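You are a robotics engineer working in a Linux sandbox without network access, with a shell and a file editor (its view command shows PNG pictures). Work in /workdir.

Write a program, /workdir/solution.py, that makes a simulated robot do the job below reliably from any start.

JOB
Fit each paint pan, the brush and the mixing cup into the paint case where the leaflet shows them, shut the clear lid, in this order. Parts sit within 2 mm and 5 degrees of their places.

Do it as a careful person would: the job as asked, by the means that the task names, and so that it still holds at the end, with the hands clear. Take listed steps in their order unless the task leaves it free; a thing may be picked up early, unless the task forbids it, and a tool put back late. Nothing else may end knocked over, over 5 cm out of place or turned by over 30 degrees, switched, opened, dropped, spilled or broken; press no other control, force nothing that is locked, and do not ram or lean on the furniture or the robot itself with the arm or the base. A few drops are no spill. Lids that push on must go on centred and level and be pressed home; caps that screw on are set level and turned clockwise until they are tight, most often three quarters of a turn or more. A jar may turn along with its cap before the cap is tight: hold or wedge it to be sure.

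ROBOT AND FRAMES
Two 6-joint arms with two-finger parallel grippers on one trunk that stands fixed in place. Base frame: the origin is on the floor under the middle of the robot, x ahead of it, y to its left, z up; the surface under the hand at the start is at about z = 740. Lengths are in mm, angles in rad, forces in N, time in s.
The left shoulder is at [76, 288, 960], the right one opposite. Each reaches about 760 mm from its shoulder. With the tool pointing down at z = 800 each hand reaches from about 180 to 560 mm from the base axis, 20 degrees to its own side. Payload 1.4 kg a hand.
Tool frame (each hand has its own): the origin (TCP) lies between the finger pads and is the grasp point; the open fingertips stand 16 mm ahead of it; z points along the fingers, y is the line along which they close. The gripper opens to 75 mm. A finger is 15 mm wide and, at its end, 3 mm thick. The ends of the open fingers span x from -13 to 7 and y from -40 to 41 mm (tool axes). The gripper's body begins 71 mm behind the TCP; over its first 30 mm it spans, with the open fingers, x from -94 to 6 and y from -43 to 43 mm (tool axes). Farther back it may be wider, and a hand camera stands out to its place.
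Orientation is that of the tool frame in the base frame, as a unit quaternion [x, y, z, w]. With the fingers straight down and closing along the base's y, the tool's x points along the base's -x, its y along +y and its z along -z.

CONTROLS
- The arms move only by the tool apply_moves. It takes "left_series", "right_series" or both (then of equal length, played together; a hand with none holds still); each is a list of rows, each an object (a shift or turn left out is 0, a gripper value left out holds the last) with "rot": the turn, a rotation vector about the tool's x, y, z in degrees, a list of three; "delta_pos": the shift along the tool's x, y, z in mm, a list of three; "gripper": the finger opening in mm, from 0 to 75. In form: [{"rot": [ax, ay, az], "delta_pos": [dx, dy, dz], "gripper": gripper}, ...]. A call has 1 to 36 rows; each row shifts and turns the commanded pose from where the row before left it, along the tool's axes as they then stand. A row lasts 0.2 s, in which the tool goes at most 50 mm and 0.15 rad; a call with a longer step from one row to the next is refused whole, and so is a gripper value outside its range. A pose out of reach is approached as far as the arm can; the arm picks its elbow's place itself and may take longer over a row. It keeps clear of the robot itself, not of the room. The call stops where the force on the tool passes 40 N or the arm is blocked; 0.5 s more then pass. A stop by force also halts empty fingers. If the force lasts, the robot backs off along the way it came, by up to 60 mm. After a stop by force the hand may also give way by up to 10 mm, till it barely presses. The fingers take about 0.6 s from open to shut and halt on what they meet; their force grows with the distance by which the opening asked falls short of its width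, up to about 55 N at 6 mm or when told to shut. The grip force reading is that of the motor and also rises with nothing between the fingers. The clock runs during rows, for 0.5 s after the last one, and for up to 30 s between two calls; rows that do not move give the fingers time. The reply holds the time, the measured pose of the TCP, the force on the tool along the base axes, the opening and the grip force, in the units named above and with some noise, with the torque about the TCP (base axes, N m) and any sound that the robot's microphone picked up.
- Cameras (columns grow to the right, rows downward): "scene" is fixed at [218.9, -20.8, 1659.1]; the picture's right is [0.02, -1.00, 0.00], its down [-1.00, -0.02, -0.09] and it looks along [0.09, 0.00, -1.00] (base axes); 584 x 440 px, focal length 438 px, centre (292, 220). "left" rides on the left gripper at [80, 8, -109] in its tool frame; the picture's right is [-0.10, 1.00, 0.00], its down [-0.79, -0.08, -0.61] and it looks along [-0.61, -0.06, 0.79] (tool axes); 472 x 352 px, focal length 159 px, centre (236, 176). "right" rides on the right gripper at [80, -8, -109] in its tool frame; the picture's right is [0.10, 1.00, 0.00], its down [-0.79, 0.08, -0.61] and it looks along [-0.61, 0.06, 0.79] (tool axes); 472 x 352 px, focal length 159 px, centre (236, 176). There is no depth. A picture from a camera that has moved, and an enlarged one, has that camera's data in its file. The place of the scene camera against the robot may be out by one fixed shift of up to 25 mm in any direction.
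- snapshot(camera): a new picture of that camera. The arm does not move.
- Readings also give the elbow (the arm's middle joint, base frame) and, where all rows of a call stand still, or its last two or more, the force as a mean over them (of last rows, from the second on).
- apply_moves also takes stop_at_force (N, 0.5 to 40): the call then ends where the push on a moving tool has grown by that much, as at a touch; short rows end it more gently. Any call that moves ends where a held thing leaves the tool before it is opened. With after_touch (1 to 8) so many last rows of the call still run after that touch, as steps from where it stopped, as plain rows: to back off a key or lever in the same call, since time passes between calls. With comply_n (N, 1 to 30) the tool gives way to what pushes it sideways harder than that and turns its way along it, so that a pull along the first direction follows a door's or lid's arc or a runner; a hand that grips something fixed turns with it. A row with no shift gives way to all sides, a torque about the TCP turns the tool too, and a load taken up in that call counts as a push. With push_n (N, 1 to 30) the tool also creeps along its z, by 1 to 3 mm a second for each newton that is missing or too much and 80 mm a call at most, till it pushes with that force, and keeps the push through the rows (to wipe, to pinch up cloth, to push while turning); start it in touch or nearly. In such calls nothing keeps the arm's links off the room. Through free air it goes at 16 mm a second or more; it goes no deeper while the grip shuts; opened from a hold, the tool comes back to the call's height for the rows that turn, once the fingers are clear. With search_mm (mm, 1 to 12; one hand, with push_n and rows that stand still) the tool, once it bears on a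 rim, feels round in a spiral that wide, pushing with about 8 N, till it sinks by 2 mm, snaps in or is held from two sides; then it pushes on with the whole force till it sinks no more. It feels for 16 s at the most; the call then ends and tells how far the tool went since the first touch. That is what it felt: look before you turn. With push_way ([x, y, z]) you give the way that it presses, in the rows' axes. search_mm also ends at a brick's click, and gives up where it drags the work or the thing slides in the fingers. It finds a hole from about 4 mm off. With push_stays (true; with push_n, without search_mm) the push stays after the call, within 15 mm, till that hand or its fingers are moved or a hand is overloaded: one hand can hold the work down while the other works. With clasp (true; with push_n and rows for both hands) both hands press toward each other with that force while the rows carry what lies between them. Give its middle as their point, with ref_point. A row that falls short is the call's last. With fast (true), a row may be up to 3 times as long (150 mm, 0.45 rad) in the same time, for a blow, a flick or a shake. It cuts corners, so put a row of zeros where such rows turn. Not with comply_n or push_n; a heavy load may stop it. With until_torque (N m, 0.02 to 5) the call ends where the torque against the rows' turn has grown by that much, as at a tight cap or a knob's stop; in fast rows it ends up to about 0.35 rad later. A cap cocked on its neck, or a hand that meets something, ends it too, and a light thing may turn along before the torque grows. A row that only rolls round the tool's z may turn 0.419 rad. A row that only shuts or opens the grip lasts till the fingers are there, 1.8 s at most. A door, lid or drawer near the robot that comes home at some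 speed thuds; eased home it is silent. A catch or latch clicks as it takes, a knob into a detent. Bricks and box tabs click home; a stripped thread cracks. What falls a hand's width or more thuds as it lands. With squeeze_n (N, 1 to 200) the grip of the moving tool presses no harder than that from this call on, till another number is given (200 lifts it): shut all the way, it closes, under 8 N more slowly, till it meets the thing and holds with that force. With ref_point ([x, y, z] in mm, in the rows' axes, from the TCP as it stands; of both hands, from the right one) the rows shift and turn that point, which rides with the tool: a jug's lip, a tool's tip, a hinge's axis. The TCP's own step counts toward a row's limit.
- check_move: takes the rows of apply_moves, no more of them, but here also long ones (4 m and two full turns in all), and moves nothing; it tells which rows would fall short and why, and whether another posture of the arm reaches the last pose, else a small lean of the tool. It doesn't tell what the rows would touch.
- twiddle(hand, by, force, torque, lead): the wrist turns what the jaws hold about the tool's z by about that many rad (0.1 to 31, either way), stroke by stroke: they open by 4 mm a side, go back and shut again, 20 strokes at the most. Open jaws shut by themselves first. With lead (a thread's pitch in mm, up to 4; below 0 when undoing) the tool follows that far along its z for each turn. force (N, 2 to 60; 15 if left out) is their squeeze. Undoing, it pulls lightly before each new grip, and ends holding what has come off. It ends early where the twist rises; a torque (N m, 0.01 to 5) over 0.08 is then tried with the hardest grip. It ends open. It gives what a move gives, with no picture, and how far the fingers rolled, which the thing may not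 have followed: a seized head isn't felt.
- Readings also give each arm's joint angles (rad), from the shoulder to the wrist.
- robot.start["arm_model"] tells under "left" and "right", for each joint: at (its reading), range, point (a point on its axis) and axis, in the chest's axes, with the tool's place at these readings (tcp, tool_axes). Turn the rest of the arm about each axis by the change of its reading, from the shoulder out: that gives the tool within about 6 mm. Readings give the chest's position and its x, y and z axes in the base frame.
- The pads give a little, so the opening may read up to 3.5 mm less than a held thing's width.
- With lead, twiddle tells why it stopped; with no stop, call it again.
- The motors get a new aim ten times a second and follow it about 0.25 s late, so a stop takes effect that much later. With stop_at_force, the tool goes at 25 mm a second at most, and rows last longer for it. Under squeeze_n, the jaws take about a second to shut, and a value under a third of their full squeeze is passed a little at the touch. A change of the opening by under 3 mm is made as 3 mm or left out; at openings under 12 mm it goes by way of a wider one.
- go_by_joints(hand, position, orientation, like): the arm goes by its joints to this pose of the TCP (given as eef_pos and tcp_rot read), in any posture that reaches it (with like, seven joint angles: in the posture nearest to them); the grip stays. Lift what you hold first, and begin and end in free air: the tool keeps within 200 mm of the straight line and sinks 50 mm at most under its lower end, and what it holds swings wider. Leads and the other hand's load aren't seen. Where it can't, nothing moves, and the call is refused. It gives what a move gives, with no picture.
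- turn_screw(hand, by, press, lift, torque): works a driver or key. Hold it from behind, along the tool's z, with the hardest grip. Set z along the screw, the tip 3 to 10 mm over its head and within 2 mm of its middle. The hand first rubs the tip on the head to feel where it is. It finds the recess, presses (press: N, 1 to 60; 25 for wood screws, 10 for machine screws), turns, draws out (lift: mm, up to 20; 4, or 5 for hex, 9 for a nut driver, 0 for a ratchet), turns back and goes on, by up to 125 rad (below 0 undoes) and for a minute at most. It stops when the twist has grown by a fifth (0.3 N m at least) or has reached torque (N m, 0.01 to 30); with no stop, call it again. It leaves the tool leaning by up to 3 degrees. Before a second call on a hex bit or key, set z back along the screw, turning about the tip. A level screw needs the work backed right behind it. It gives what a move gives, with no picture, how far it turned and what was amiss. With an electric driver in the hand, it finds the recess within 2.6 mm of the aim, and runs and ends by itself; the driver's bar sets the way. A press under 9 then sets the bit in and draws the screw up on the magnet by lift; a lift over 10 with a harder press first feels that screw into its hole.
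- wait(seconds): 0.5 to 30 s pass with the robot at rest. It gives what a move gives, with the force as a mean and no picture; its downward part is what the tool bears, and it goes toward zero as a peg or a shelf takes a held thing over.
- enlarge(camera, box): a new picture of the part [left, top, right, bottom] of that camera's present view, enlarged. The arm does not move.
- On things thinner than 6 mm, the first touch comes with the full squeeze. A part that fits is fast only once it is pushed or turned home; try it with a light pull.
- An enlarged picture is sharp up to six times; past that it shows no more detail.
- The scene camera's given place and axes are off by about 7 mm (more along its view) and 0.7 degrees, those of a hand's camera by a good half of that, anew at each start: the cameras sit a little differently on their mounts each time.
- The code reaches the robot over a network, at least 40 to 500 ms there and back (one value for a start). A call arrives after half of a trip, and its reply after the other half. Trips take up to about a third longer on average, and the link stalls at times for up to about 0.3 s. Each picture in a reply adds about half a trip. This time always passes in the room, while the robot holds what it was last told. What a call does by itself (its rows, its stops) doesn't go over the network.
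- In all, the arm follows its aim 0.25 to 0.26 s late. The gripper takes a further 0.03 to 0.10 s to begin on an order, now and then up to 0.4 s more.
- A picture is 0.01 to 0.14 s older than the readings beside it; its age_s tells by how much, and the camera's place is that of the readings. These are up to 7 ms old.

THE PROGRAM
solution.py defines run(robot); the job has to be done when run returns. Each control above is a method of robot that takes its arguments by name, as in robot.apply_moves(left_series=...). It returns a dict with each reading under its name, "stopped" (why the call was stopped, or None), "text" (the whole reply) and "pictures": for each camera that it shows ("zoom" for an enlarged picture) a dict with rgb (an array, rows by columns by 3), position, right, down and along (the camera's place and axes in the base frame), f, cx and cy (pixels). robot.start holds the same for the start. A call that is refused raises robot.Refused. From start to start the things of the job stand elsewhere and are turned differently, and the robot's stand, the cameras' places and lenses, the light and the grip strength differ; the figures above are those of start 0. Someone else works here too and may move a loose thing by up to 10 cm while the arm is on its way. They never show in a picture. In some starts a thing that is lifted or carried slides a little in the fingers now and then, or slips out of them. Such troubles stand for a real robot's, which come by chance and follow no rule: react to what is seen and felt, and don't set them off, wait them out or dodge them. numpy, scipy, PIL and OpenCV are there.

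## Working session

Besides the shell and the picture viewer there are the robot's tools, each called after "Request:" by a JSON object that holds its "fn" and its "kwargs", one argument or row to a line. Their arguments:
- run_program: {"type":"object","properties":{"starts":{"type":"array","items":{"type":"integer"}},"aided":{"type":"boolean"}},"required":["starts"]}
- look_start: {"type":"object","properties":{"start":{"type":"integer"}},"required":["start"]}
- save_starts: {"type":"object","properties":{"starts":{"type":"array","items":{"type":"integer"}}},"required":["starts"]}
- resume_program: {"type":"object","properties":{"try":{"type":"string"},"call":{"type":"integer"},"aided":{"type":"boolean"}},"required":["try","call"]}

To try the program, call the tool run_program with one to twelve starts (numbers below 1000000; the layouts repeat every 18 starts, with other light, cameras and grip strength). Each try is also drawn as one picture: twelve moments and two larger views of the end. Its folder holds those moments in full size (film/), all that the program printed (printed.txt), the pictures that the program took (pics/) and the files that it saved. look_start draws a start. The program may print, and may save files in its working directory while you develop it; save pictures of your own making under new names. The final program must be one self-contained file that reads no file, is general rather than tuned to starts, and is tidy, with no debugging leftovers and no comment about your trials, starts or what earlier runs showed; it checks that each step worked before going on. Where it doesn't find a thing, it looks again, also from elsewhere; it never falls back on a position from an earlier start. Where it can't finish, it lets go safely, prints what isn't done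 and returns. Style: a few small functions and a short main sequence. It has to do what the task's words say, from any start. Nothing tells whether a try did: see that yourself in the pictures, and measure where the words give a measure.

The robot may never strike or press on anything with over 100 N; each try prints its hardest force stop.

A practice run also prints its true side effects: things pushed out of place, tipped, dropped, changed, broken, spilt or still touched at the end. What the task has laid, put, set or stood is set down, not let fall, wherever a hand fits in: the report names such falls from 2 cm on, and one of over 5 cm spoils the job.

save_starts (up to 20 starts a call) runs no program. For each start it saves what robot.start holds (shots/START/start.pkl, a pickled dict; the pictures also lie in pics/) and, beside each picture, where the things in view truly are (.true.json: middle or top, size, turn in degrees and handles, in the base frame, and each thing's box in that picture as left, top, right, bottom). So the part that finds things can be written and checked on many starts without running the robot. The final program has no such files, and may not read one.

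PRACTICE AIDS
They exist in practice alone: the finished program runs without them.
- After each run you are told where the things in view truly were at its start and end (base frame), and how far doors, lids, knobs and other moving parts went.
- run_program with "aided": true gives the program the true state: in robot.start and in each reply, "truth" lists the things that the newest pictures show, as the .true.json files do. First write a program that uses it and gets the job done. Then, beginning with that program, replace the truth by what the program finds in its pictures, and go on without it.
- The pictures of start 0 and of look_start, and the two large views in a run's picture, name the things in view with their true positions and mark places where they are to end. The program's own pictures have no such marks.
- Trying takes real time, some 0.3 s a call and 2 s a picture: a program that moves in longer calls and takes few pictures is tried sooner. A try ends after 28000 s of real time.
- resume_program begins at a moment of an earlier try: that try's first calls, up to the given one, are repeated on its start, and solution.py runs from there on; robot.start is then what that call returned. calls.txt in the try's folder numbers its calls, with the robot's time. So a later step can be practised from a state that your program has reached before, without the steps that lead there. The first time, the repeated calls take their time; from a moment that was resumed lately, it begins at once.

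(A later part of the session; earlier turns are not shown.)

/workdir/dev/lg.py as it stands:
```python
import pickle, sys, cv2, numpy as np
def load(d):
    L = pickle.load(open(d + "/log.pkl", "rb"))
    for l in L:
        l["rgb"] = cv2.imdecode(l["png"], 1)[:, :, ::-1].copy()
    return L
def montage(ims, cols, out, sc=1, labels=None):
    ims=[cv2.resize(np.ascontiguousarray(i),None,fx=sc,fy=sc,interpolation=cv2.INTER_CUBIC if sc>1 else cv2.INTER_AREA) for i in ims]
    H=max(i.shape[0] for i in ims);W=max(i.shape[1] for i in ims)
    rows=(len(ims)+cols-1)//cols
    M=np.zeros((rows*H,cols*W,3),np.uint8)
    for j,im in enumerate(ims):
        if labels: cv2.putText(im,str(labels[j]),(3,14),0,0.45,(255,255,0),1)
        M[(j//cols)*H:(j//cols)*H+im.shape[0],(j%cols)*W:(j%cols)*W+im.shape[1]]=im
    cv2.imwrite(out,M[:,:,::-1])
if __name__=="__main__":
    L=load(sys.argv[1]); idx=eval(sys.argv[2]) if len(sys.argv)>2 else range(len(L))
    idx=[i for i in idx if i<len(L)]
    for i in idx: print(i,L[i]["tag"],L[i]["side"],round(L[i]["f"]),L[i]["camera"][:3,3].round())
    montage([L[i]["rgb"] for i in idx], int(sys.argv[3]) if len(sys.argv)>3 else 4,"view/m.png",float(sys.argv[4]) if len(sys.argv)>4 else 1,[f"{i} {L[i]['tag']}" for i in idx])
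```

Request:
{"fn": "run_program", "kwargs": {
  "starts": [108,109,110,111,112,113,114,119,121,125]
}}

```text
start 108: the program ran to its end; ended at 1063 s after 435 calls; force stops 0; side effects: none; picture: runs/039_start108/film.png
truly, at the start (base frame, mm): red paint pan middle [510.0, -63.0, 747.0], turned -46.0 degrees; orange paint pan middle [537.0, 52.0, 747.0], turned -134.0 degrees; yellow paint pan middle [312.0, -233.0, 747.0], turned 64.0 degrees; green paint pan middle [301.0, 242.0, 747.0], turned 61.0 degrees; blue paint pan middle [512.0, 174.0, 747.0], turned -106.0 degrees; purple paint pan middle [322.0, -61.0, 747.0], turned 155.0 degrees; brown paint pan middle [231.0, -43.0, 747.0], turned 94.0 degrees; black paint pan middle [260.0, 80.0, 747.0], turned 101.0 degrees; paint brush middle [274.0, -171.0, 746.0], turned 177.0 degrees; mixing cup middle [522.0, -199.0, 748.0], turned 110.0 degrees; clear lid middle [501.0, 0.0, 787.0], turned to 130.0 degrees (shut 0.0, open 130.0); paint case middle [415.0, 0.0, 749.0], turned -90.0 degrees; leaflet middle [684.0, 0.0, 873.0], turned -90.0 degrees
truly, at the end (base frame, mm): red paint pan middle [434.0, 97.0, 756.0], turned -90.0 degrees; orange paint pan middle [435.0, 70.0, 756.0], turned -90.0 degrees; yellow paint pan middle [435.0, 42.0, 756.0], turned 90.0 degrees; green paint pan middle [434.0, 14.0, 756.0], turned -90.0 degrees; blue paint pan middle [435.0, -14.0, 756.0], turned 90.0 degrees; purple paint pan middle [435.0, -43.0, 756.0], turned 90.0 degrees; brown paint pan middle [435.0, -70.0, 756.0], turned 90.0 degrees; black paint pan middle [435.0, -98.0, 756.0], turned 90.0 degrees; paint brush middle [392.0, 28.0, 758.0], turned -90.0 degrees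; mixing cup middle [391.0, -86.0, 757.0], turned 177.0 degrees; clear lid middle [414.0, -1.0, 765.0], turned to -0.0 degrees (shut 0.0, open 130.0)
truly, parts that move: clear lid turns from 0 (shut) to 130 (open) degrees: 130 at the start, -0 to 130 on the way, -0 at the end
Done: all parts are in their places and the lid is shut.

start 109: the program ran to its end; ended at 1088 s after 434 calls; force stops 0; side effects: none; picture: runs/039_start109/film.png
truly, at the start (base frame, mm): red paint pan middle [436.0, -264.0, 747.0], turned 178.0 degrees; orange paint pan middle [519.0, 155.0, 747.0], turned -94.0 degrees; yellow paint pan middle [213.0, -135.0, 747.0], turned 44.0 degrees; green paint pan middle [531.0, 86.0, 747.0], turned -81.0 degrees; blue paint pan middle [329.0, 19.0, 747.0], turned -52.0 degrees; purple paint pan middle [309.0, -270.0, 747.0], turned -70.0 degrees; brown paint pan middle [418.0, 214.0, 747.0], turned -103.0 degrees; black paint pan middle [254.0, 18.0, 747.0], turned 4.0 degrees; paint brush middle [430.0, -372.0, 746.0], turned 175.0 degrees; mixing cup middle [300.0, -165.0, 748.0], turned -140.0 degrees; clear lid middle [501.0, -50.0, 787.0], turned to 130.0 degrees (shut 0.0, open 130.0); paint case middle [415.0, -50.0, 749.0], turned -90.0 degrees; leaflet middle [680.0, 42.0, 873.0], turned -91.0 degrees
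truly, at the end (base frame, mm): red paint pan middle [435.0, 48.0, 756.0], turned 90.0 degrees; orange paint pan middle [434.0, 20.0, 756.0], turned -90.0 degrees; yellow paint pan middle [434.0, -7.0, 756.0], turned 90.0 degrees; green paint pan middle [435.0, -36.0, 756.0], turned 90.0 degrees; blue paint pan middle [434.0, -63.0, 756.0], turned -90.0 degrees; purple paint pan middle [435.0, -92.0, 756.0], turned 90.0 degrees; brown paint pan middle [434.0, -120.0, 756.0], turned -90.0 degrees; black paint pan middle [434.0, -148.0, 756.0], turned -90.0 degrees; paint brush middle [391.0, -21.0, 758.0], turned -90.0 degrees; mixing cup middle [391.0, -136.0, 757.0], turned -161.0 degrees; clear lid middle [414.0, -50.0, 765.0], turned to -0.0 degrees (shut 0.0, open 130.0); paint case middle [414.0, -50.0, 749.0], turned -90.0 degrees
truly, parts that move: clear lid turns from 0 (shut) to 130 (open) degrees: 130 at the start, -0 to 130 on the way, -0 at the end
Trying again: the lid's label is not in sight.
Done: all parts are in their places and the lid is shut.

start 110: the program ran to its end; ended at 1095 s after 476 calls; force stops 0; side effects: none; picture: runs/039_start110/film.png
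truly, at the start (base frame, mm): red paint pan middle [228.0, 178.0, 747.0], turned 28.0 degrees; orange paint pan middle [367.0, 303.0, 747.0], turned 79.0 degrees; yellow paint pan middle [508.0, -58.0, 747.0], turned -94.0 degrees; green paint pan middle [283.0, 266.0, 747.0], turned 55.0 degrees; blue paint pan middle [488.0, 371.0, 747.0], turned -43.0 degrees; purple paint pan middle [379.0, -191.0, 747.0], turned 147.0 degrees; brown paint pan middle [213.0, 8.0, 747.0], turned 60.0 degrees; black paint pan middle [354.0, 450.0, 747.0], turned -80.0 degrees; paint brush middle [231.0, 427.0, 746.0], turned 112.0 degrees; mixing cup middle [318.0, -161.0, 748.0], turned 64.0 degrees; clear lid middle [501.0, 100.0, 787.0], turned to 130.0 degrees (shut 0.0, open 130.0); paint case middle [415.0, 100.0, 749.0], turned -90.0 degrees; leaflet middle [684.0, 100.0, 873.0], turned -90.0 degrees
truly, at the end (base frame, mm): red paint pan middle [435.0, 198.0, 756.0], turned -90.0 degrees; orange paint pan middle [435.0, 171.0, 756.0], turned -90.0 degrees; yellow paint pan middle [435.0, 142.0, 756.0], turned -90.0 degrees; green paint pan middle [435.0, 115.0, 756.0], turned -90.0 degrees; blue paint pan middle [434.0, 87.0, 756.0], turned -90.0 degrees; purple paint pan middle [435.0, 59.0, 756.0], turned 90.0 degrees; brown paint pan middle [434.0, 31.0, 756.0], turned -90.0 degrees; black paint pan middle [435.0, 2.0, 756.0], turned 90.0 degrees; paint brush middle [392.0, 128.0, 758.0], turned -90.0 degrees; mixing cup middle [391.0, 15.0, 757.0], turned 37.0 degrees; clear lid middle [414.0, 101.0, 765.0], turned to -0.0 degrees (shut 0.0, open 130.0); paint case middle [415.0, 101.0, 749.0], turned -90.0 degrees
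truly, parts that move: clear lid turns from 0 (shut) to 130 (open) degrees: 130 at the start, -0 to 130 on the way, -0 at the end
Done: all parts are in their places and the lid is shut.

start 111: the program ran to its end; ended at 995 s after 433 calls; force stops 0; side effects: none; picture: runs/039_start111/film.png
truly, at the start (base frame, mm): red paint pan middle [676.0, -118.0, 747.0], turned -171.0 degrees; orange paint pan middle [560.0, 370.0, 747.0], turned -172.0 degrees; yellow paint pan middle [338.0, -68.0, 747.0], turned 4.0 degrees; green paint pan middle [498.0, 310.0, 747.0], turned 92.0 degrees; blue paint pan middle [348.0, 272.0, 747.0], turned 53.0 degrees; purple paint pan middle [400.0, -109.0, 747.0], turned 35.0 degrees; brown paint pan middle [314.0, 164.0, 747.0], turned -82.0 degrees; black paint pan middle [390.0, 354.0, 747.0], turned -149.0 degrees; paint brush middle [461.0, -179.0, 746.0], turned 80.0 degrees; mixing cup middle [308.0, -222.0, 748.0], turned -74.0 degrees; clear lid middle [551.0, 100.0, 787.0], turned to 130.0 degrees (shut 0.0, open 130.0); paint case middle [465.0, 100.0, 749.0], turned -90.0 degrees
truly, at the end (base frame, mm): red paint pan middle [484.0, 198.0, 756.0], turned -90.0 degrees; orange paint pan middle [485.0, 170.0, 756.0], turned 90.0 degrees; yellow paint pan middle [485.0, 142.0, 756.0], turned -90.0 degrees; green paint pan middle [484.0, 114.0, 756.0], turned -90.0 degrees; blue paint pan middle [484.0, 86.0, 756.0], turned -90.0 degrees; purple paint pan middle [484.0, 58.0, 756.0], turned -90.0 degrees; brown paint pan middle [485.0, 30.0, 756.0], turned -90.0 degrees; black paint pan middle [485.0, 2.0, 756.0], turned 90.0 degrees; paint brush middle [441.0, 129.0, 758.0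], turned -90.0 degrees; mixing cup middle [441.0, 14.0, 757.0], turned -130.0 degrees; clear lid middle [464.0, 100.0, 765.0], turned to -0.0 degrees (shut 0.0, open 130.0); paint case middle [464.0, 100.0, 749.0], turned -90.0 degrees
truly, parts that move: clear lid turns from 0 (shut) to 130 (open) degrees: 130 at the start, -0 to 130 on the way, -0 at the end
Done: all parts are in their places and the lid is shut.

start 112: the program ran to its end; ended at 982 s after 418 calls; force stops 0; side effects: none; picture: runs/039_start112/film.png
truly, at the start (base frame, mm): red paint pan middle [415.0, -240.0, 747.0], turned -28.0 degrees; orange paint pan middle [346.0, 118.0, 747.0], turned -9.0 degrees; yellow paint pan middle [402.0, -176.0, 747.0], turned -44.0 degrees; green paint pan middle [382.0, 26.0, 747.0], turned 139.0 degrees; blue paint pan middle [309.0, 211.0, 747.0], turned 37.0 degrees; purple paint pan middle [477.0, -303.0, 747.0], turned 7.0 degrees; brown paint pan middle [465.0, 193.0, 747.0], turned 41.0 degrees; black paint pan middle [397.0, 361.0, 747.0], turned -126.0 degrees; paint brush middle [572.0, -205.0, 746.0], turned 84.0 degrees; mixing cup middle [272.0, -121.0, 748.0], turned 94.0 degrees; clear lid middle [551.0, 0.0, 787.0], turned to 130.0 degrees (shut 0.0, open 130.0); paint case middle [465.0, 0.0, 749.0], turned -90.0 degrees; leaflet middle [717.0, 42.0, 873.0], turned -93.0 degrees
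truly, at the end (base frame, mm): red paint pan middle [485.0, 97.0, 756.0], turned 90.0 degrees; orange paint pan middle [485.0, 70.0, 756.0], turned -90.0 degrees; yellow paint pan middle [485.0, 41.0, 756.0], turned -90.0 degrees; green paint pan middle [485.0, 13.0, 756.0], turned 90.0 degrees; blue paint pan middle [485.0, -14.0, 756.0], turned -90.0 degrees; purple paint pan middle [485.0, -42.0, 756.0], turned 90.0 degrees; brown paint pan middle [484.0, -70.0, 756.0], turned -90.0 degrees; black paint pan middle [485.0, -99.0, 756.0], turned 90.0 degrees; paint brush middle [442.0, 28.0, 758.0], turned -90.0 degrees; mixing cup middle [441.0, -86.0, 757.0], turned 56.0 degrees; clear lid middle [464.0, -1.0, 765.0], turned to -0.0 degrees (shut 0.0, open 130.0)
truly, parts that move: clear lid turns from 0 (shut) to 130 (open) degrees: 130 at the start, -0 to 130 on the way, -0 at the end
Done: all parts are in their places and the lid is shut.

start 113: the program ran to its end; ended at 1102 s after 469 calls; force stops 0; side effects: none; picture: runs/039_start113/film.png
truly, at the start (base frame, mm): red paint pan middle [338.0, -190.0, 747.0], turned -169.0 degrees; orange paint pan middle [285.0, 299.0, 747.0], turned 119.0 degrees; yellow paint pan middle [461.0, -303.0, 747.0], turned 62.0 degrees; green paint pan middle [566.0, 20.0, 747.0], turned 171.0 degrees; blue paint pan middle [536.0, 287.0, 747.0], turned -50.0 degrees; purple paint pan middle [594.0, -80.0, 747.0], turned -57.0 degrees; brown paint pan middle [343.0, 97.0, 747.0], turned 169.0 degrees; black paint pan middle [379.0, 173.0, 747.0], turned 90.0 degrees; paint brush middle [504.0, 199.0, 746.0], turned 176.0 degrees; mixing cup middle [450.0, -216.0, 748.0],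 turned 144.0 degrees; clear lid middle [551.0, 0.0, 787.0], turned to 130.0 degrees (shut 0.0, open 130.0); paint case middle [465.0, 0.0, 749.0], turned -90.0 degrees
truly, at the end (base frame, mm): red paint pan middle [484.0, 98.0, 756.0], turned -90.0 degrees; orange paint pan middle [484.0, 70.0, 756.0], turned 90.0 degrees; yellow paint pan middle [484.0, 42.0, 756.0], turned -90.0 degrees; green paint pan middle [485.0, 13.0, 756.0], turned 90.0 degrees; blue paint pan middle [485.0, -15.0, 756.0], turned -90.0 degrees; purple paint pan middle [485.0, -42.0, 756.0], turned -90.0 degrees; brown paint pan middle [485.0, -71.0, 756.0], turned 90.0 degrees; black paint pan middle [484.0, -98.0, 756.0], turned 90.0 degrees; paint brush middle [442.0, 27.0, 758.0], turned -90.0 degrees; mixing cup middle [441.0, -87.0, 757.0], turned -171.0 degrees; clear lid middle [464.0, -1.0, 765.0], turned to -0.0 degrees (shut 0.0, open 130.0)
truly, parts that move: clear lid turns from 0 (shut) to 130 (open) degrees: 130 at the start, -0 to 130 on the way, -0 at the end
Done: all parts are in their places and the lid is shut.

start 114: the program ran to its end; ended at 1327 s after 594 calls; force stops 0; side effects: none; picture: runs/039_start114/film.png
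truly, at the start (base frame, mm): red paint pan middle [336.0, -126.0, 747.0], turned 61.0 degrees; orange paint pan middle [371.0, 318.0, 747.0], turned -157.0 degrees; yellow paint pan middle [579.0, -67.0, 747.0], turned 177.0 degrees; green paint pan middle [478.0, 382.0, 747.0], turned -74.0 degrees; blue paint pan middle [490.0, 312.0, 747.0], turned 42.0 degrees; purple paint pan middle [418.0, -235.0, 747.0], turned -34.0 degrees; brown paint pan middle [346.0, 208.0, 747.0], turned -119.0 degrees; black paint pan middle [548.0, 334.0, 747.0], turned 51.0 degrees; paint brush middle [406.0, -92.0, 746.0], turned -86.0 degrees; mixing cup middle [472.0, -154.0, 748.0], turned 121.0 degrees; clear lid middle [601.0, 100.0, 787.0], turned to 130.0 degrees (shut 0.0, open 130.0)
truly, at the end (base frame, mm): red paint pan middle [534.0, 198.0, 756.0], turned 90.0 degrees; orange paint pan middle [535.0, 170.0, 756.0], turned 90.0 degrees; yellow paint pan middle [535.0, 142.0, 756.0], turned -90.0 degrees; green paint pan middle [535.0, 114.0, 756.0], turned -90.0 degrees; blue paint pan middle [535.0, 86.0, 756.0], turned -90.0 degrees; purple paint pan middle [535.0, 58.0, 756.0], turned -90.0 degrees; brown paint pan middle [535.0, 30.0, 756.0], turned 90.0 degrees; black paint pan middle [535.0, 2.0, 756.0], turned -90.0 degrees; paint brush middle [492.0, 129.0, 758.0], turned -90.0 degrees; mixing cup middle [492.0, 14.0, 757.0], turned 133.0 degrees; clear lid middle [514.0, 100.0, 765.0], turned to -0.0 degrees (shut 0.0, open 130.0); paint case middle [515.0, 100.0, 749.0], turned -90.0 degrees
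truly, parts that move: clear lid turns from 0 (shut) to 130 (open) degrees: 130 at the start, 0 to 130 on the way, -0 at the end
Trying again: a pose is out of reach.
Trying again: a pose is out of reach.
Trying again: the black part can't be gripped where it lies.
Trying again: the grip missed the black part.
Done: all parts are in their places and the lid is shut.

start 119: the program ran to its end; ended at 1095 s after 426 calls; force stops 0; side effects: none; picture: runs/039_start119/film.png
truly, at the start (base frame, mm): red paint pan middle [475.0, -245.0, 747.0], turned 2.0 degrees; orange paint pan middle [271.0, 298.0, 747.0], turned -95.0 degrees; yellow paint pan middle [326.0, -32.0, 747.0], turned 60.0 degrees; green paint pan middle [476.0, 129.0, 747.0], turned -31.0 degrees; blue paint pan middle [320.0, 115.0, 747.0], turned -163.0 degrees; purple paint pan middle [519.0, -172.0, 747.0], turned -8.0 degrees; brown paint pan middle [287.0, 220.0, 747.0], turned -75.0 degrees; black paint pan middle [542.0, 281.0, 747.0], turned -142.0 degrees; paint brush middle [309.0, -349.0, 746.0], turned 82.0 degrees; mixing cup middle [309.0, -168.0, 748.0], turned -179.0 degrees; clear lid middle [501.0, -50.0, 787.0], turned to 130.0 degrees (shut 0.0, open 130.0); paint case middle [415.0, -50.0, 749.0], turned -90.0 degrees; leaflet middle [684.0, -50.0, 873.0], turned -90.0 degrees
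truly, at the end (base frame, mm): red paint pan middle [435.0, 49.0, 756.0], turned -90.0 degrees; orange paint pan middle [435.0, 21.0, 756.0], turned 90.0 degrees; yellow paint pan middle [436.0, -8.0, 756.0], turned -90.0 degrees; green paint pan middle [435.0, -36.0, 756.0], turned -90.0 degrees; blue paint pan middle [436.0, -63.0, 756.0], turned 90.0 degrees; purple paint pan middle [435.0, -91.0, 756.0], turned 90.0 degrees; brown paint pan middle [435.0, -119.0, 756.0], turned -90.0 degrees; black paint pan middle [435.0, -147.0, 756.0], turned 90.0 degrees; paint brush middle [392.0, -20.0, 758.0], turned -90.0 degrees; mixing cup middle [392.0, -135.0, 757.0], turned 146.0 degrees; clear lid middle [415.0, -49.0, 765.0], turned to -0.0 degrees (shut 0.0, open 130.0); paint case middle [415.0, -49.0, 749.0], turned -90.0 degrees
truly, parts that move: clear lid turns from 0 (shut) to 130 (open) degrees: 130 at the start, -0 to 130 on the way, -0 at the end
Done: all parts are in their places and the lid is shut.

start 121: the program ran to its end; ended at 1119 s after 424 calls; force stops 0; side effects: none; picture: runs/039_start121/film.png
truly, at the start (base frame, mm): red paint pan middle [269.0, 57.0, 747.0], turned 9.0 degrees; orange paint pan middle [542.0, 111.0, 747.0], turned -50.0 degrees; yellow paint pan middle [448.0, -236.0, 747.0], turned 6.0 degrees; green paint pan middle [416.0, 324.0, 747.0], turned -33.0 degrees; blue paint pan middle [403.0, 243.0, 747.0], turned 121.0 degrees; purple paint pan middle [370.0, -336.0, 747.0], turned -85.0 degrees; brown paint pan middle [265.0, 218.0, 747.0], turned 96.0 degrees; black paint pan middle [572.0, 254.0, 747.0], turned -8.0 degrees; paint brush middle [263.0, 147.0, 746.0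], turned 156.0 degrees; mixing cup middle [348.0, -233.0, 748.0], turned 28.0 degrees; clear lid middle [501.0, 0.0, 787.0], turned to 130.0 degrees (shut 0.0, open 130.0); paint case middle [415.0, 0.0, 749.0], turned -90.0 degrees; leaflet middle [684.0, 0.0, 873.0], turned -90.0 degrees
truly, at the end (base frame, mm): red paint pan middle [434.0, 99.0, 756.0], turned 90.0 degrees; orange paint pan middle [434.0, 71.0, 756.0], turned -90.0 degrees; yellow paint pan middle [434.0, 43.0, 756.0], turned 90.0 degrees; green paint pan middle [434.0, 15.0, 756.0], turned -90.0 degrees; blue paint pan middle [434.0, -13.0, 756.0], turned 90.0 degrees; purple paint pan middle [434.0, -41.0, 756.0], turned 90.0 degrees; brown paint pan middle [434.0, -69.0, 756.0], turned 90.0 degrees; black paint pan middle [434.0, -97.0, 756.0], turned -90.0 degrees; paint brush middle [391.0, 29.0, 758.0], turned -90.0 degrees; mixing cup middle [391.0, -85.0, 757.0], turned 17.0 degrees; clear lid middle [413.0, 1.0, 765.0], turned to -0.0 degrees (shut 0.0, open 130.0)
truly, parts that move: clear lid turns from 0 (shut) to 130 (open) degrees: 130 at the start, -0 to 130 on the way, -0 at the end
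Done: all parts are in their places and the lid is shut.

start 125: the program ran to its end; ended at 1465 s after 545 calls; force stops 1, the hardest at 40 N; side effects: none; picture: runs/039_start125/film.png
truly, at the start (base frame, mm): red paint pan middle [633.0, -203.0, 747.0], turned 163.0 degrees; orange paint pan middle [415.0, 197.0, 747.0], turned -80.0 degrees; yellow paint pan middle [486.0, -123.0, 747.0], turned 175.0 degrees; green paint pan middle [602.0, 303.0, 747.0], turned 25.0 degrees; blue paint pan middle [429.0, 371.0, 747.0], turned 100.0 degrees; purple paint pan middle [389.0, 3.0, 747.0], turned -86.0 degrees; brown paint pan middle [518.0, 291.0, 747.0], turned 49.0 degrees; black paint pan middle [481.0, 165.0, 747.0], turned 45.0 degrees; paint brush middle [428.0, 283.0, 746.0], turned -35.0 degrees; mixing cup middle [718.0, -247.0, 748.0], turned 65.0 degrees; clear lid middle [651.0, 100.0, 787.0], turned to 130.0 degrees (shut 0.0, open 130.0)
truly, at the end (base frame, mm): red paint pan middle [586.0, 198.0, 756.0], turned -90.0 degrees; orange paint pan middle [586.0, 170.0, 756.0], turned 90.0 degrees; yellow paint pan middle [586.0, 142.0, 756.0], turned 90.0 degrees; green paint pan middle [586.0, 114.0, 756.0], turned -90.0 degrees; blue paint pan middle [586.0, 86.0, 756.0], turned -90.0 degrees; purple paint pan middle [586.0, 58.0, 756.0], turned -90.0 degrees; brown paint pan middle [586.0, 30.0, 756.0], turned 90.0 degrees; black paint pan middle [586.0, 1.0, 756.0], turned -90.0 degrees; paint brush middle [542.0, 128.0, 758.0], turned -90.0 degrees; mixing cup middle [543.0, 14.0, 757.0], turned 80.0 degrees; clear lid middle [565.0, 100.0, 765.0], turned to -0.0 degrees (shut 0.0, open 130.0)
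truly, parts that move: clear lid turns from 0 (shut) to 130 (open) degrees: 130 at the start, -0 to 130 on the way, -0 at the end
Done: all parts are in their places and the lid is shut.
```

```bash
cd /workdir; for s in 109 114 125; do echo == $s; grep -n "go_by_joints\|wait" runs/039_start$s/calls.txt | tr '\n' ';'; echo; tail -28 runs/039_start$s/calls.txt | tr '\n' ';'; echo; ls runs/039_start$s/pics | grep png | sed 's/.png//' | tr '\n' ' '; echo; done; cat dev/mont.py dev/tile.py dev/S.py
```

```text
== 109
1:1 1.6 s wait;2:2 2.9 s wait;3:3 3.8 s go_by_joints;13:13 28.3 s go_by_joints;
407 1009.3 s enlarge;408 1009.7 s enlarge;409 1010.4 s enlarge;410 1015.0 s apply_moves;411 1019.8 s apply_moves;412 1020.0 s snapshot;413 1028.1 s apply_moves;414 1036.0 s apply_moves;415 1038.8 s apply_moves;416 1040.5 s apply_moves;417 1044.9 s apply_moves;418 1045.1 s snapshot;419 1045.5 s enlarge;420 1049.1 s apply_moves;421 1057.1 s apply_moves;422 1058.2 s apply_moves;423 1060.7 s apply_moves;424 1062.5 s apply_moves;425 1064.4 s apply_moves;426 1066.3 s apply_moves;427 1068.7 s apply_moves;428 1071.0 s apply_moves;429 1072.5 s apply_moves;430 1076.5 s apply_moves;431 1076.8 s snapshot;432 1077.2 s enlarge;433 1085.3 s apply_moves;434 1088.0 s apply_moves;
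000_left 000_right 000_scene 004_zoom 008_left 009_zoom 012_left 015_left 017_zoom 023_right 024_zoom 027_right 030_right 033_right 034_zoom 037_right 038_zoom 041_right 042_zoom 046_right 047_zoom 050_right 051_zoom 057_right 058_zoom 060_right 061_zoom 064_right 065_zoom 070_right 071_zoom 074_right 076_zoom 079_zoom 087_right 088_zoom 095_zoom 100_zoom 105_left 106_zoom 110_zoom 113_zoom 116_zoom 122_left 123_zoom 130_zoom 134_left 135_zoom 142_zoom 146_zoom 153_right 154_zoom 157_zoom 160_zoom 163_zoom 168_right 178_right 179_zoom 183_zoom 188_right 189_zoom 196_zoom 200_zoom 204_left 205_zoom 211_right 219_right 220_zoom 225_left 226_zoom 230_zoom 235_left 245_right 253_right 256_right 258_right 260_right 265_left 267_zoom 270_zoom 273_zoom 278_left 279_zoom 286_zoom 290_zoom 293_left 294_zoom 297_zoom 300_zoom 305_left 306_zoom 312_zoom 316_zoom 322_right 323_zoom 326_zoom 329_zoom 335_right 336_zoom 342_zoom 346_zoom 351_left 352_zoom 356_zoom 361_left 362_zoom 368_zoom 372_zoom 378_right 379_zoom 382_zoom 386_right 387_zoom 393_zoom 398_zoom 402_right 403_zoom 406_zoom 411_right 412_zoom 418_zoom 423_zoom 426_right 427_zoom 430_zoom 434_right 435_zoom 441_zoom 446_zoom 450_right 451_zoom 452_zoom 453_zoom 454_zoom 455_zoom 456_zoom 457_zoom 458_zoom 459_zoom 460_zoom 463_right 470_right 471_zoom 483_right 484_zoom 
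== 114
1:1 1.6 s wait;2:2 2.6 s wait;3:3 3.4 s go_by_joints;16:16 35.8 s go_by_joints;358:358 814.3 s wait;389:389 875.1 s wait;550:550 1229.2 s wait;
567 1245.7 s enlarge;568 1245.9 s enlarge;569 1246.3 s enlarge;570 1250.5 s apply_moves;571 1258.1 s apply_moves;572 1264.3 s apply_moves;573 1264.4 s snapshot;574 1272.3 s apply_moves;575 1280.1 s apply_moves;576 1282.5 s apply_moves;577 1283.9 s apply_moves;578 1291.9 s apply_moves;579 1293.5 s apply_moves;580 1293.6 s snapshot;581 1293.8 s enlarge;582 1296.7 s apply_moves;583 1304.5 s apply_moves;584 1306.7 s apply_moves;585 1309.1 s apply_moves;586 1310.5 s apply_moves;587 1312.1 s apply_moves;588 1313.8 s apply_moves;589 1316.0 s apply_moves;590 1317.4 s apply_moves;591 1320.4 s apply_moves;592 1320.5 s snapshot;593 1320.7 s enlarge;594 1327.0 s apply_moves;
000_left 000_right 000_scene 004_zoom 010_left 011_zoom 015_left 019_left 021_zoom 029_right 030_zoom 036_right 039_right 043_right 044_zoom 048_right 049_zoom 055_left 056_zoom 059_left 060_zoom 062_left 063_zoom 067_left 068_zoom 072_left 073_zoom 079_right 080_zoom 084_left 085_zoom 090_left 091_zoom 094_zoom 097_zoom 102_left 103_zoom 110_zoom 115_zoom 118_left 119_zoom 123_zoom 129_left 130_zoom 136_zoom 141_zoom 146_right 147_zoom 150_zoom 156_right 166_left 167_zoom 170_zoom 175_left 176_zoom 182_zoom 186_zoom 190_left 191_zoom 194_zoom 198_left 199_zoom 206_zoom 210_zoom 215_left 216_zoom 219_zoom 225_left 226_zoom 232_zoom 235_left 236_zoom 243_zoom 247_zoom 252_right 253_zoom 259_left 260_zoom 263_zoom 267_zoom 272_left 273_zoom 280_zoom 284_zoom 289_left 290_zoom 293_zoom 297_zoom 303_left 304_zoom 311_zoom 315_zoom 319_left 320_zoom 323_zoom 330_left 331_zoom 337_zoom 341_zoom 344_left 345_zoom 348_zoom 353_left 354_zoom 360_zoom 363_left 364_zoom 370_zoom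 374_zoom 379_left 380_zoom 385_right 386_zoom 389_zoom 393_right 394_zoom 402_zoom 406_right 414_right 415_zoom 419_zoom 422_zoom 426_right 427_zoom 434_zoom 438_zoom 444_right 445_zoom 447_right 448_zoom 449_zoom 450_zoom 451_zoom 452_zoom 453_zoom 454_zoom 455_zoom 456_zoom 457_zoom 458_zoom 462_right 463_zoom 466_right 467_zoom 468_zoom 471_right 472_zoom 474_right 475_zoom 476_zoom 478_right 479_zoom 482_right 483_zoom 486_right 487_zoom 490_zoom 496_left 497_zoom 502_left 503_zoom 505_left 506_zoom 510_right 511_zoom 513_right 514_zoom 516_right 517_zoom 520_right 521_zoom 524_right 525_zoom 531_right 532_zoom 534_right 535_zoom 537_right 538_zoom 540_right 541_zoom 543_right 544_zoom 547_right 548_zoom 550_right 551_zoom 555_left 556_zoom 558_left 559_zoom 561_left 562_zoom 566_right 567_zoom 570_right 571_zoom 574_right 575_zoom 579_right 580_zoom 581_zoom 583_right 584_zoom 586_right 587_zoom 590_right 591_zoom 594_zoom 597_zoom 600_zoom 606_zoom 609_right 610_zoom 612_right 613_zoom 614_zoom 615_zoom 616_zoom 617_zoom 618_zoom 619_zoom 620_zoom 621_zoom 622_zoom 626_left 633_left 634_zoom 646_left 647_zoom 
== 125
1:1 1.7 s wait;2:2 3.2 s wait;3:3 4.3 s go_by_joints;15:15 43.1 s go_by_joints;539:539 1447.0 s go_by_joints;
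518 1367.6 s apply_moves;519 1374.8 s apply_moves;520 1381.4 s apply_moves;521 1381.8 s snapshot;522 1390.3 s apply_moves;523 1398.4 s apply_moves;524 1402.5 s apply_moves;525 1404.4 s apply_moves;526 1412.9 s apply_moves;527 1415.9 s apply_moves;528 1416.3 s snapshot;529 1417.2 s enlarge;530 1420.5 s apply_moves;531 1427.7 s apply_moves;532 1430.5 s apply_moves;533 1432.3 s apply_moves;534 1434.6 s apply_moves;535 1437.0 s apply_moves;536 1439.5 s apply_moves;537 1442.4 s apply_moves;538 1445.9 s apply_moves;539 1447.0 s go_by_joints;540 1449.2 s apply_moves;541 1451.0 s apply_moves;542 1455.4 s apply_moves;543 1455.8 s snapshot;544 1456.5 s enlarge;545 1464.3 s apply_moves;
000_left 000_right 000_scene 004_zoom 010_left 011_zoom 014_left 019_left 021_zoom 026_right 027_zoom 030_right 036_right 039_right 040_zoom 045_right 046_zoom 052_left 053_zoom 056_left 057_zoom 060_left 061_zoom 064_left 065_zoom 072_right 073_zoom 076_zoom 080_zoom 083_zoom 088_right 098_left 099_zoom 103_zoom 106_zoom 111_left 112_zoom 119_zoom 123_zoom 128_left 129_zoom 132_zoom 139_left 140_zoom 147_zoom 151_zoom 158_right 159_zoom 162_zoom 166_right 176_left 177_zoom 180_zoom 183_zoom 189_left 190_zoom 196_zoom 201_zoom 205_left 206_zoom 210_zoom 215_left 216_zoom 223_zoom 226_left 227_zoom 234_zoom 238_zoom 242_left 243_zoom 246_zoom 250_zoom 256_left 257_zoom 264_zoom 268_zoom 274_left 275_zoom 278_zoom 282_left 283_zoom 290_zoom 294_zoom 297_left 298_zoom 301_zoom 305_left 314_left 315_zoom 318_zoom 322_left 323_zoom 330_zoom 334_zoom 338_left 339_zoom 343_zoom 346_zoom 350_left 351_zoom 357_zoom 361_zoom 365_left 366_zoom 368_left 369_zoom 374_right 375_zoom 379_zoom 386_right 395_right 396_zoom 399_zoom 402_zoom 406_right 407_zoom 413_zoom 417_zoom 421_right 422_zoom 427_left 428_zoom 431_zoom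 435_left 436_zoom 443_zoom 446_left 447_zoom 453_zoom 457_zoom 461_left 462_zoom 464_left 465_zoom 470_left 471_zoom 474_zoom 477_zoom 480_zoom 484_left 485_zoom 491_zoom 494_left 495_zoom 502_zoom 506_zoom 510_right 511_zoom 514_right 515_zoom 518_zoom 521_zoom 524_zoom 529_right 536_right 537_zoom 540_zoom 543_zoom 547_right 548_zoom 555_zoom 559_zoom 562_right 563_zoom 564_zoom 565_zoom 566_zoom 567_zoom 568_zoom 569_zoom 570_zoom 571_zoom 572_zoom 576_left 584_left 585_zoom 599_left 600_zoom 
import pickle, numpy as np, cv2, json
ims=[]
for s in range(18):
    d=pickle.load(open(f'shots/{s}/start.pkl','rb'))
    p=d['pictures']['scene']
    im=p['rgb'][:,:,::-1].copy()
    cv2.putText(im,str(s),(5,25),0,0.9,(0,255,255),2)
    ims.append(im)
    print(s,p['position'],p['along'],p['f'],im.shape, d['pictures']['left']['f'],d['pictures']['left']['rgb'].shape, d['left_eef_pos'], d['right_eef_pos'], d['chest position'])
for k in range(3):
    H=max(i.shape[0] for i in ims);W=max(i.shape[1] for i in ims)
    M=np.zeros((2*H,3*W,3),np.uint8)
    for j in range(6):
        im=ims[k*6+j]; M[(j//3)*H:(j//3)*H+im.shape[0],(j%3)*W:(j%3)*W+im.shape[1]]=im
    cv2.imwrite(f'view/m{k}.png',M)
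for s in range(18):
    t=json.load(open(f'shots/{s}/pics/000_scene.true.json'))
    print(s)
    for th in t['things']:
        print('   ',th['name'],th.get('centre'),th.get('size'),th.get('yaw'),th.get('pivot',''),th.get('axis',''),th.get('now',''))
import sys, cv2, numpy as np
# tile.py out cols scale files...
out, cols, sc = sys.argv[1], int(sys.argv[2]), float(sys.argv[3])
ims=[]
for f in sys.argv[4:]:
    im=cv2.imread(f)
    im=cv2.resize(im,None,fx=sc,fy=sc,interpolation=cv2.INTER_CUBIC if sc>1 else cv2.INTER_AREA)
    cv2.putText(im,f.split('/')[-1][:-4],(3,14),0,0.45,(0,255,255),1)
    ims.append(im)
H=max(i.shape[0] for i in ims);W=max(i.shape[1] for i in ims)
rows=(len(ims)+cols-1)//cols
M=np.zeros((rows*H,cols*W,3),np.uint8)
for j,im in enumerate(ims):
    M[(j//cols)*H:(j//cols)*H+im.shape[0],(j%cols)*W:(j%cols)*W+im.shape[1]]=im
cv2.imwrite(out,M)
import glob, sys, pickle, json
import numpy as np
src = "".join(open(f).read() for f in sorted(glob.glob("/workdir/src/[0-9]_*.py")))
exec(compile(src, "src", "exec"))
sys.path.insert(0, "/workdir/dev")
from lg import load, montage
np.set_printoptions(precision=2, suppress=True, linewidth=200)
def mkview(l):
    v = View(dict(rgb=l["rgb"], f=l["f"], cx=l["cx"], cy=l["cy"]), l["camera"].copy())
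    tool = l["camera"] @ inv(l["guess"]) @ l["tool"]
    v.free = v.without([put(tool, b) for b in hand_bodies(l["opening"])])
    v.raw = l["rgb"]; v.hand = tool
    return v
def draw(v, pts, im=None, col=(0, 255, 0), sc=2):
    if im is None: im = cv2.resize(v.raw, None, fx=sc, fy=sc, interpolation=cv2.INTER_CUBIC)
    for u in v.pixels(pts):
        u = (u + 0.5) * sc - 0.5
        if abs(u).max() < 5000: cv2.circle(im, (int(u[0] * 16), int(u[1] * 16)), 12, col, -1, cv2.LINE_AA, 4)
    return im
def rect(v, T, xs, ys, z, s=0.25, g=10):
    gx, gy = np.meshgrid(np.arange(*xs, s), np.arange(*ys, s), indexing="ij")
    r = sample(v.raw, v.pixels(put(T, np.stack([gx, gy, z + 0 * gx], -1))))
    if g:
        for x in range(xs[0], xs[1], g): r[int((x - xs[0]) / s), ::4] = (255, 0, 255)
        for y in range(ys[0], ys[1], g): r[::4, int((y - ys[0]) / s)] = (255, 0, 255)
    return r
def alltruth(s):
    out = {}
    for c in ("scene", "left", "right"):
        tr = json.load(open(f"/workdir/shots/{s}/pics/000_{c}.true.json"))
        tr = tr if isinstance(tr, list) else [v for v in tr.values() if isinstance(v, list)][0]
        for t in tr: out[t["name"]] = t
    c = out["paint case"]["centre"]; o = np.array([c[0], c[1], 756.])
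    P = {}
    for n, t in out.items():
        if "yaw" in t: P[n.replace(" paint pan", "").replace("paint ", "").replace("mixing ", "")] = pose([t["centre"][0] - o[0], t["centre"][1] - o[1], -16], rot(Z * t["yaw"] * DEG))
    return o, P
def scene(s):
    st = pickle.load(open(f"/workdir/shots/{s}/start.pkl", "rb")); p = st["pictures"]["scene"]
    o, P = alltruth(s)
    v = View(p, pose(-o) @ camera_pose(p)); v.raw = p["rgb"]
    T, _ = find_case(v, spread(25, 15, 2, 2), v.free); v.camera = inv(T) @ v.camera
    return v, o, P
def startview(s, cam):
    st = pickle.load(open(f"/workdir/shots/{s}/start.pkl", "rb")); p = st["pictures"][cam]
    o, P = alltruth(s)
    v = View(p, pose(-o) @ camera_pose(p)); v.raw = p["rgb"]
    if cam != "scene":
        tool = pose(-o) @ pose(st[cam + "_eef_pos"], Rotation.from_quat(st[cam + "_tcp_rot"]).as_matrix())
        v.free = v.without([put(tool, b) for b in hand_bodies(75)])
    T, _ = find_case(v, spread(25, 15, 2.5, 3), v.free); v.camera = inv(T) @ v.camera
    return v, o, P
def startviews():
    import os
    f = "/workdir/dev/sv.pkl"
    if not os.path.exists(f):
        out = []
        for s in range(18):
            for cam in ("scene", "left", "right"):
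                v, o, P = startview(s, cam)
                out.append((s, cam, v.raw, v.f, v.centre, v.camera, v.free.astype("u1"), o, P))
        pickle.dump(out, open(f, "wb"))
    for s, cam, raw, f, c, T, free, o, P in pickle.load(open(f, "rb")):
        v = View(dict(rgb=raw, f=f, cx=c[0] + .5, cy=c[1] + .5), T); v.raw = raw; v.free = free.astype("f4")
        yield s, cam, v, o, P
class Rb:
    class Refused(Exception): pass
LEAF = {3: (141, 90, 0), 5: (170, 0, 0), 7: (150, 92, 0), 13: (172, 0, 0), 16: (167, -22, 0), 17: (110, 92, -4)}
def fakebench(s):
    rb = Rb(); rb.start = pickle.load(open(f"/workdir/shots/{s}/start.pkl", "rb"))
    o, P = alltruth(s)
    g = globals(); fo = g["find_origin"]; g["find_origin"] = lambda r: o
    b = Bench(rb); g["find_origin"] = fo
    b.leaflet = P["leaflet"] @ pose(R=rot(Z * np.pi / 2)) @ pose([-99.5, 0, 0]) if "leaflet" in P else pose([*LEAF[s][:2], -16], rot(Z * LEAF[s][2] * DEG))
    b.parts = {n: lying(kind_of(n), P[n][:3, 3], heading(P[n])) for n in PARTS if n in P}
    b.seats = {**dict(zip(PAINTS, POCKETS)), "brush": BRUSH_SEAT, "cup": CUP_SEAT}
    return b
def next_move(bench, name):
    here = holds(bench, name, bench.parts[name])
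    there = holds(bench, name, bench.seats[name], True)
    return here and (pair(name, here, best_of(there)) or detour(bench, name, here) or pair(name, here, there))
def show(b, m):
    G = m.source @ m.grip.tool
    room = b.room([m.name])
    direct = norm(m.target[:3, 3] - b.seats[m.name][:3, 3]) < 1
    return f"{m.name}:{m.arm.side[0]} w{m.grip.width}{'h' if m.grip.tip[2] > 8 else ''} o{m.opening} l{m.grip.lean} g{room.hand_gap(G, m.opening):.0f}" + ("" if direct else f" STAGE{m.target[:2, 3].round()}")
```

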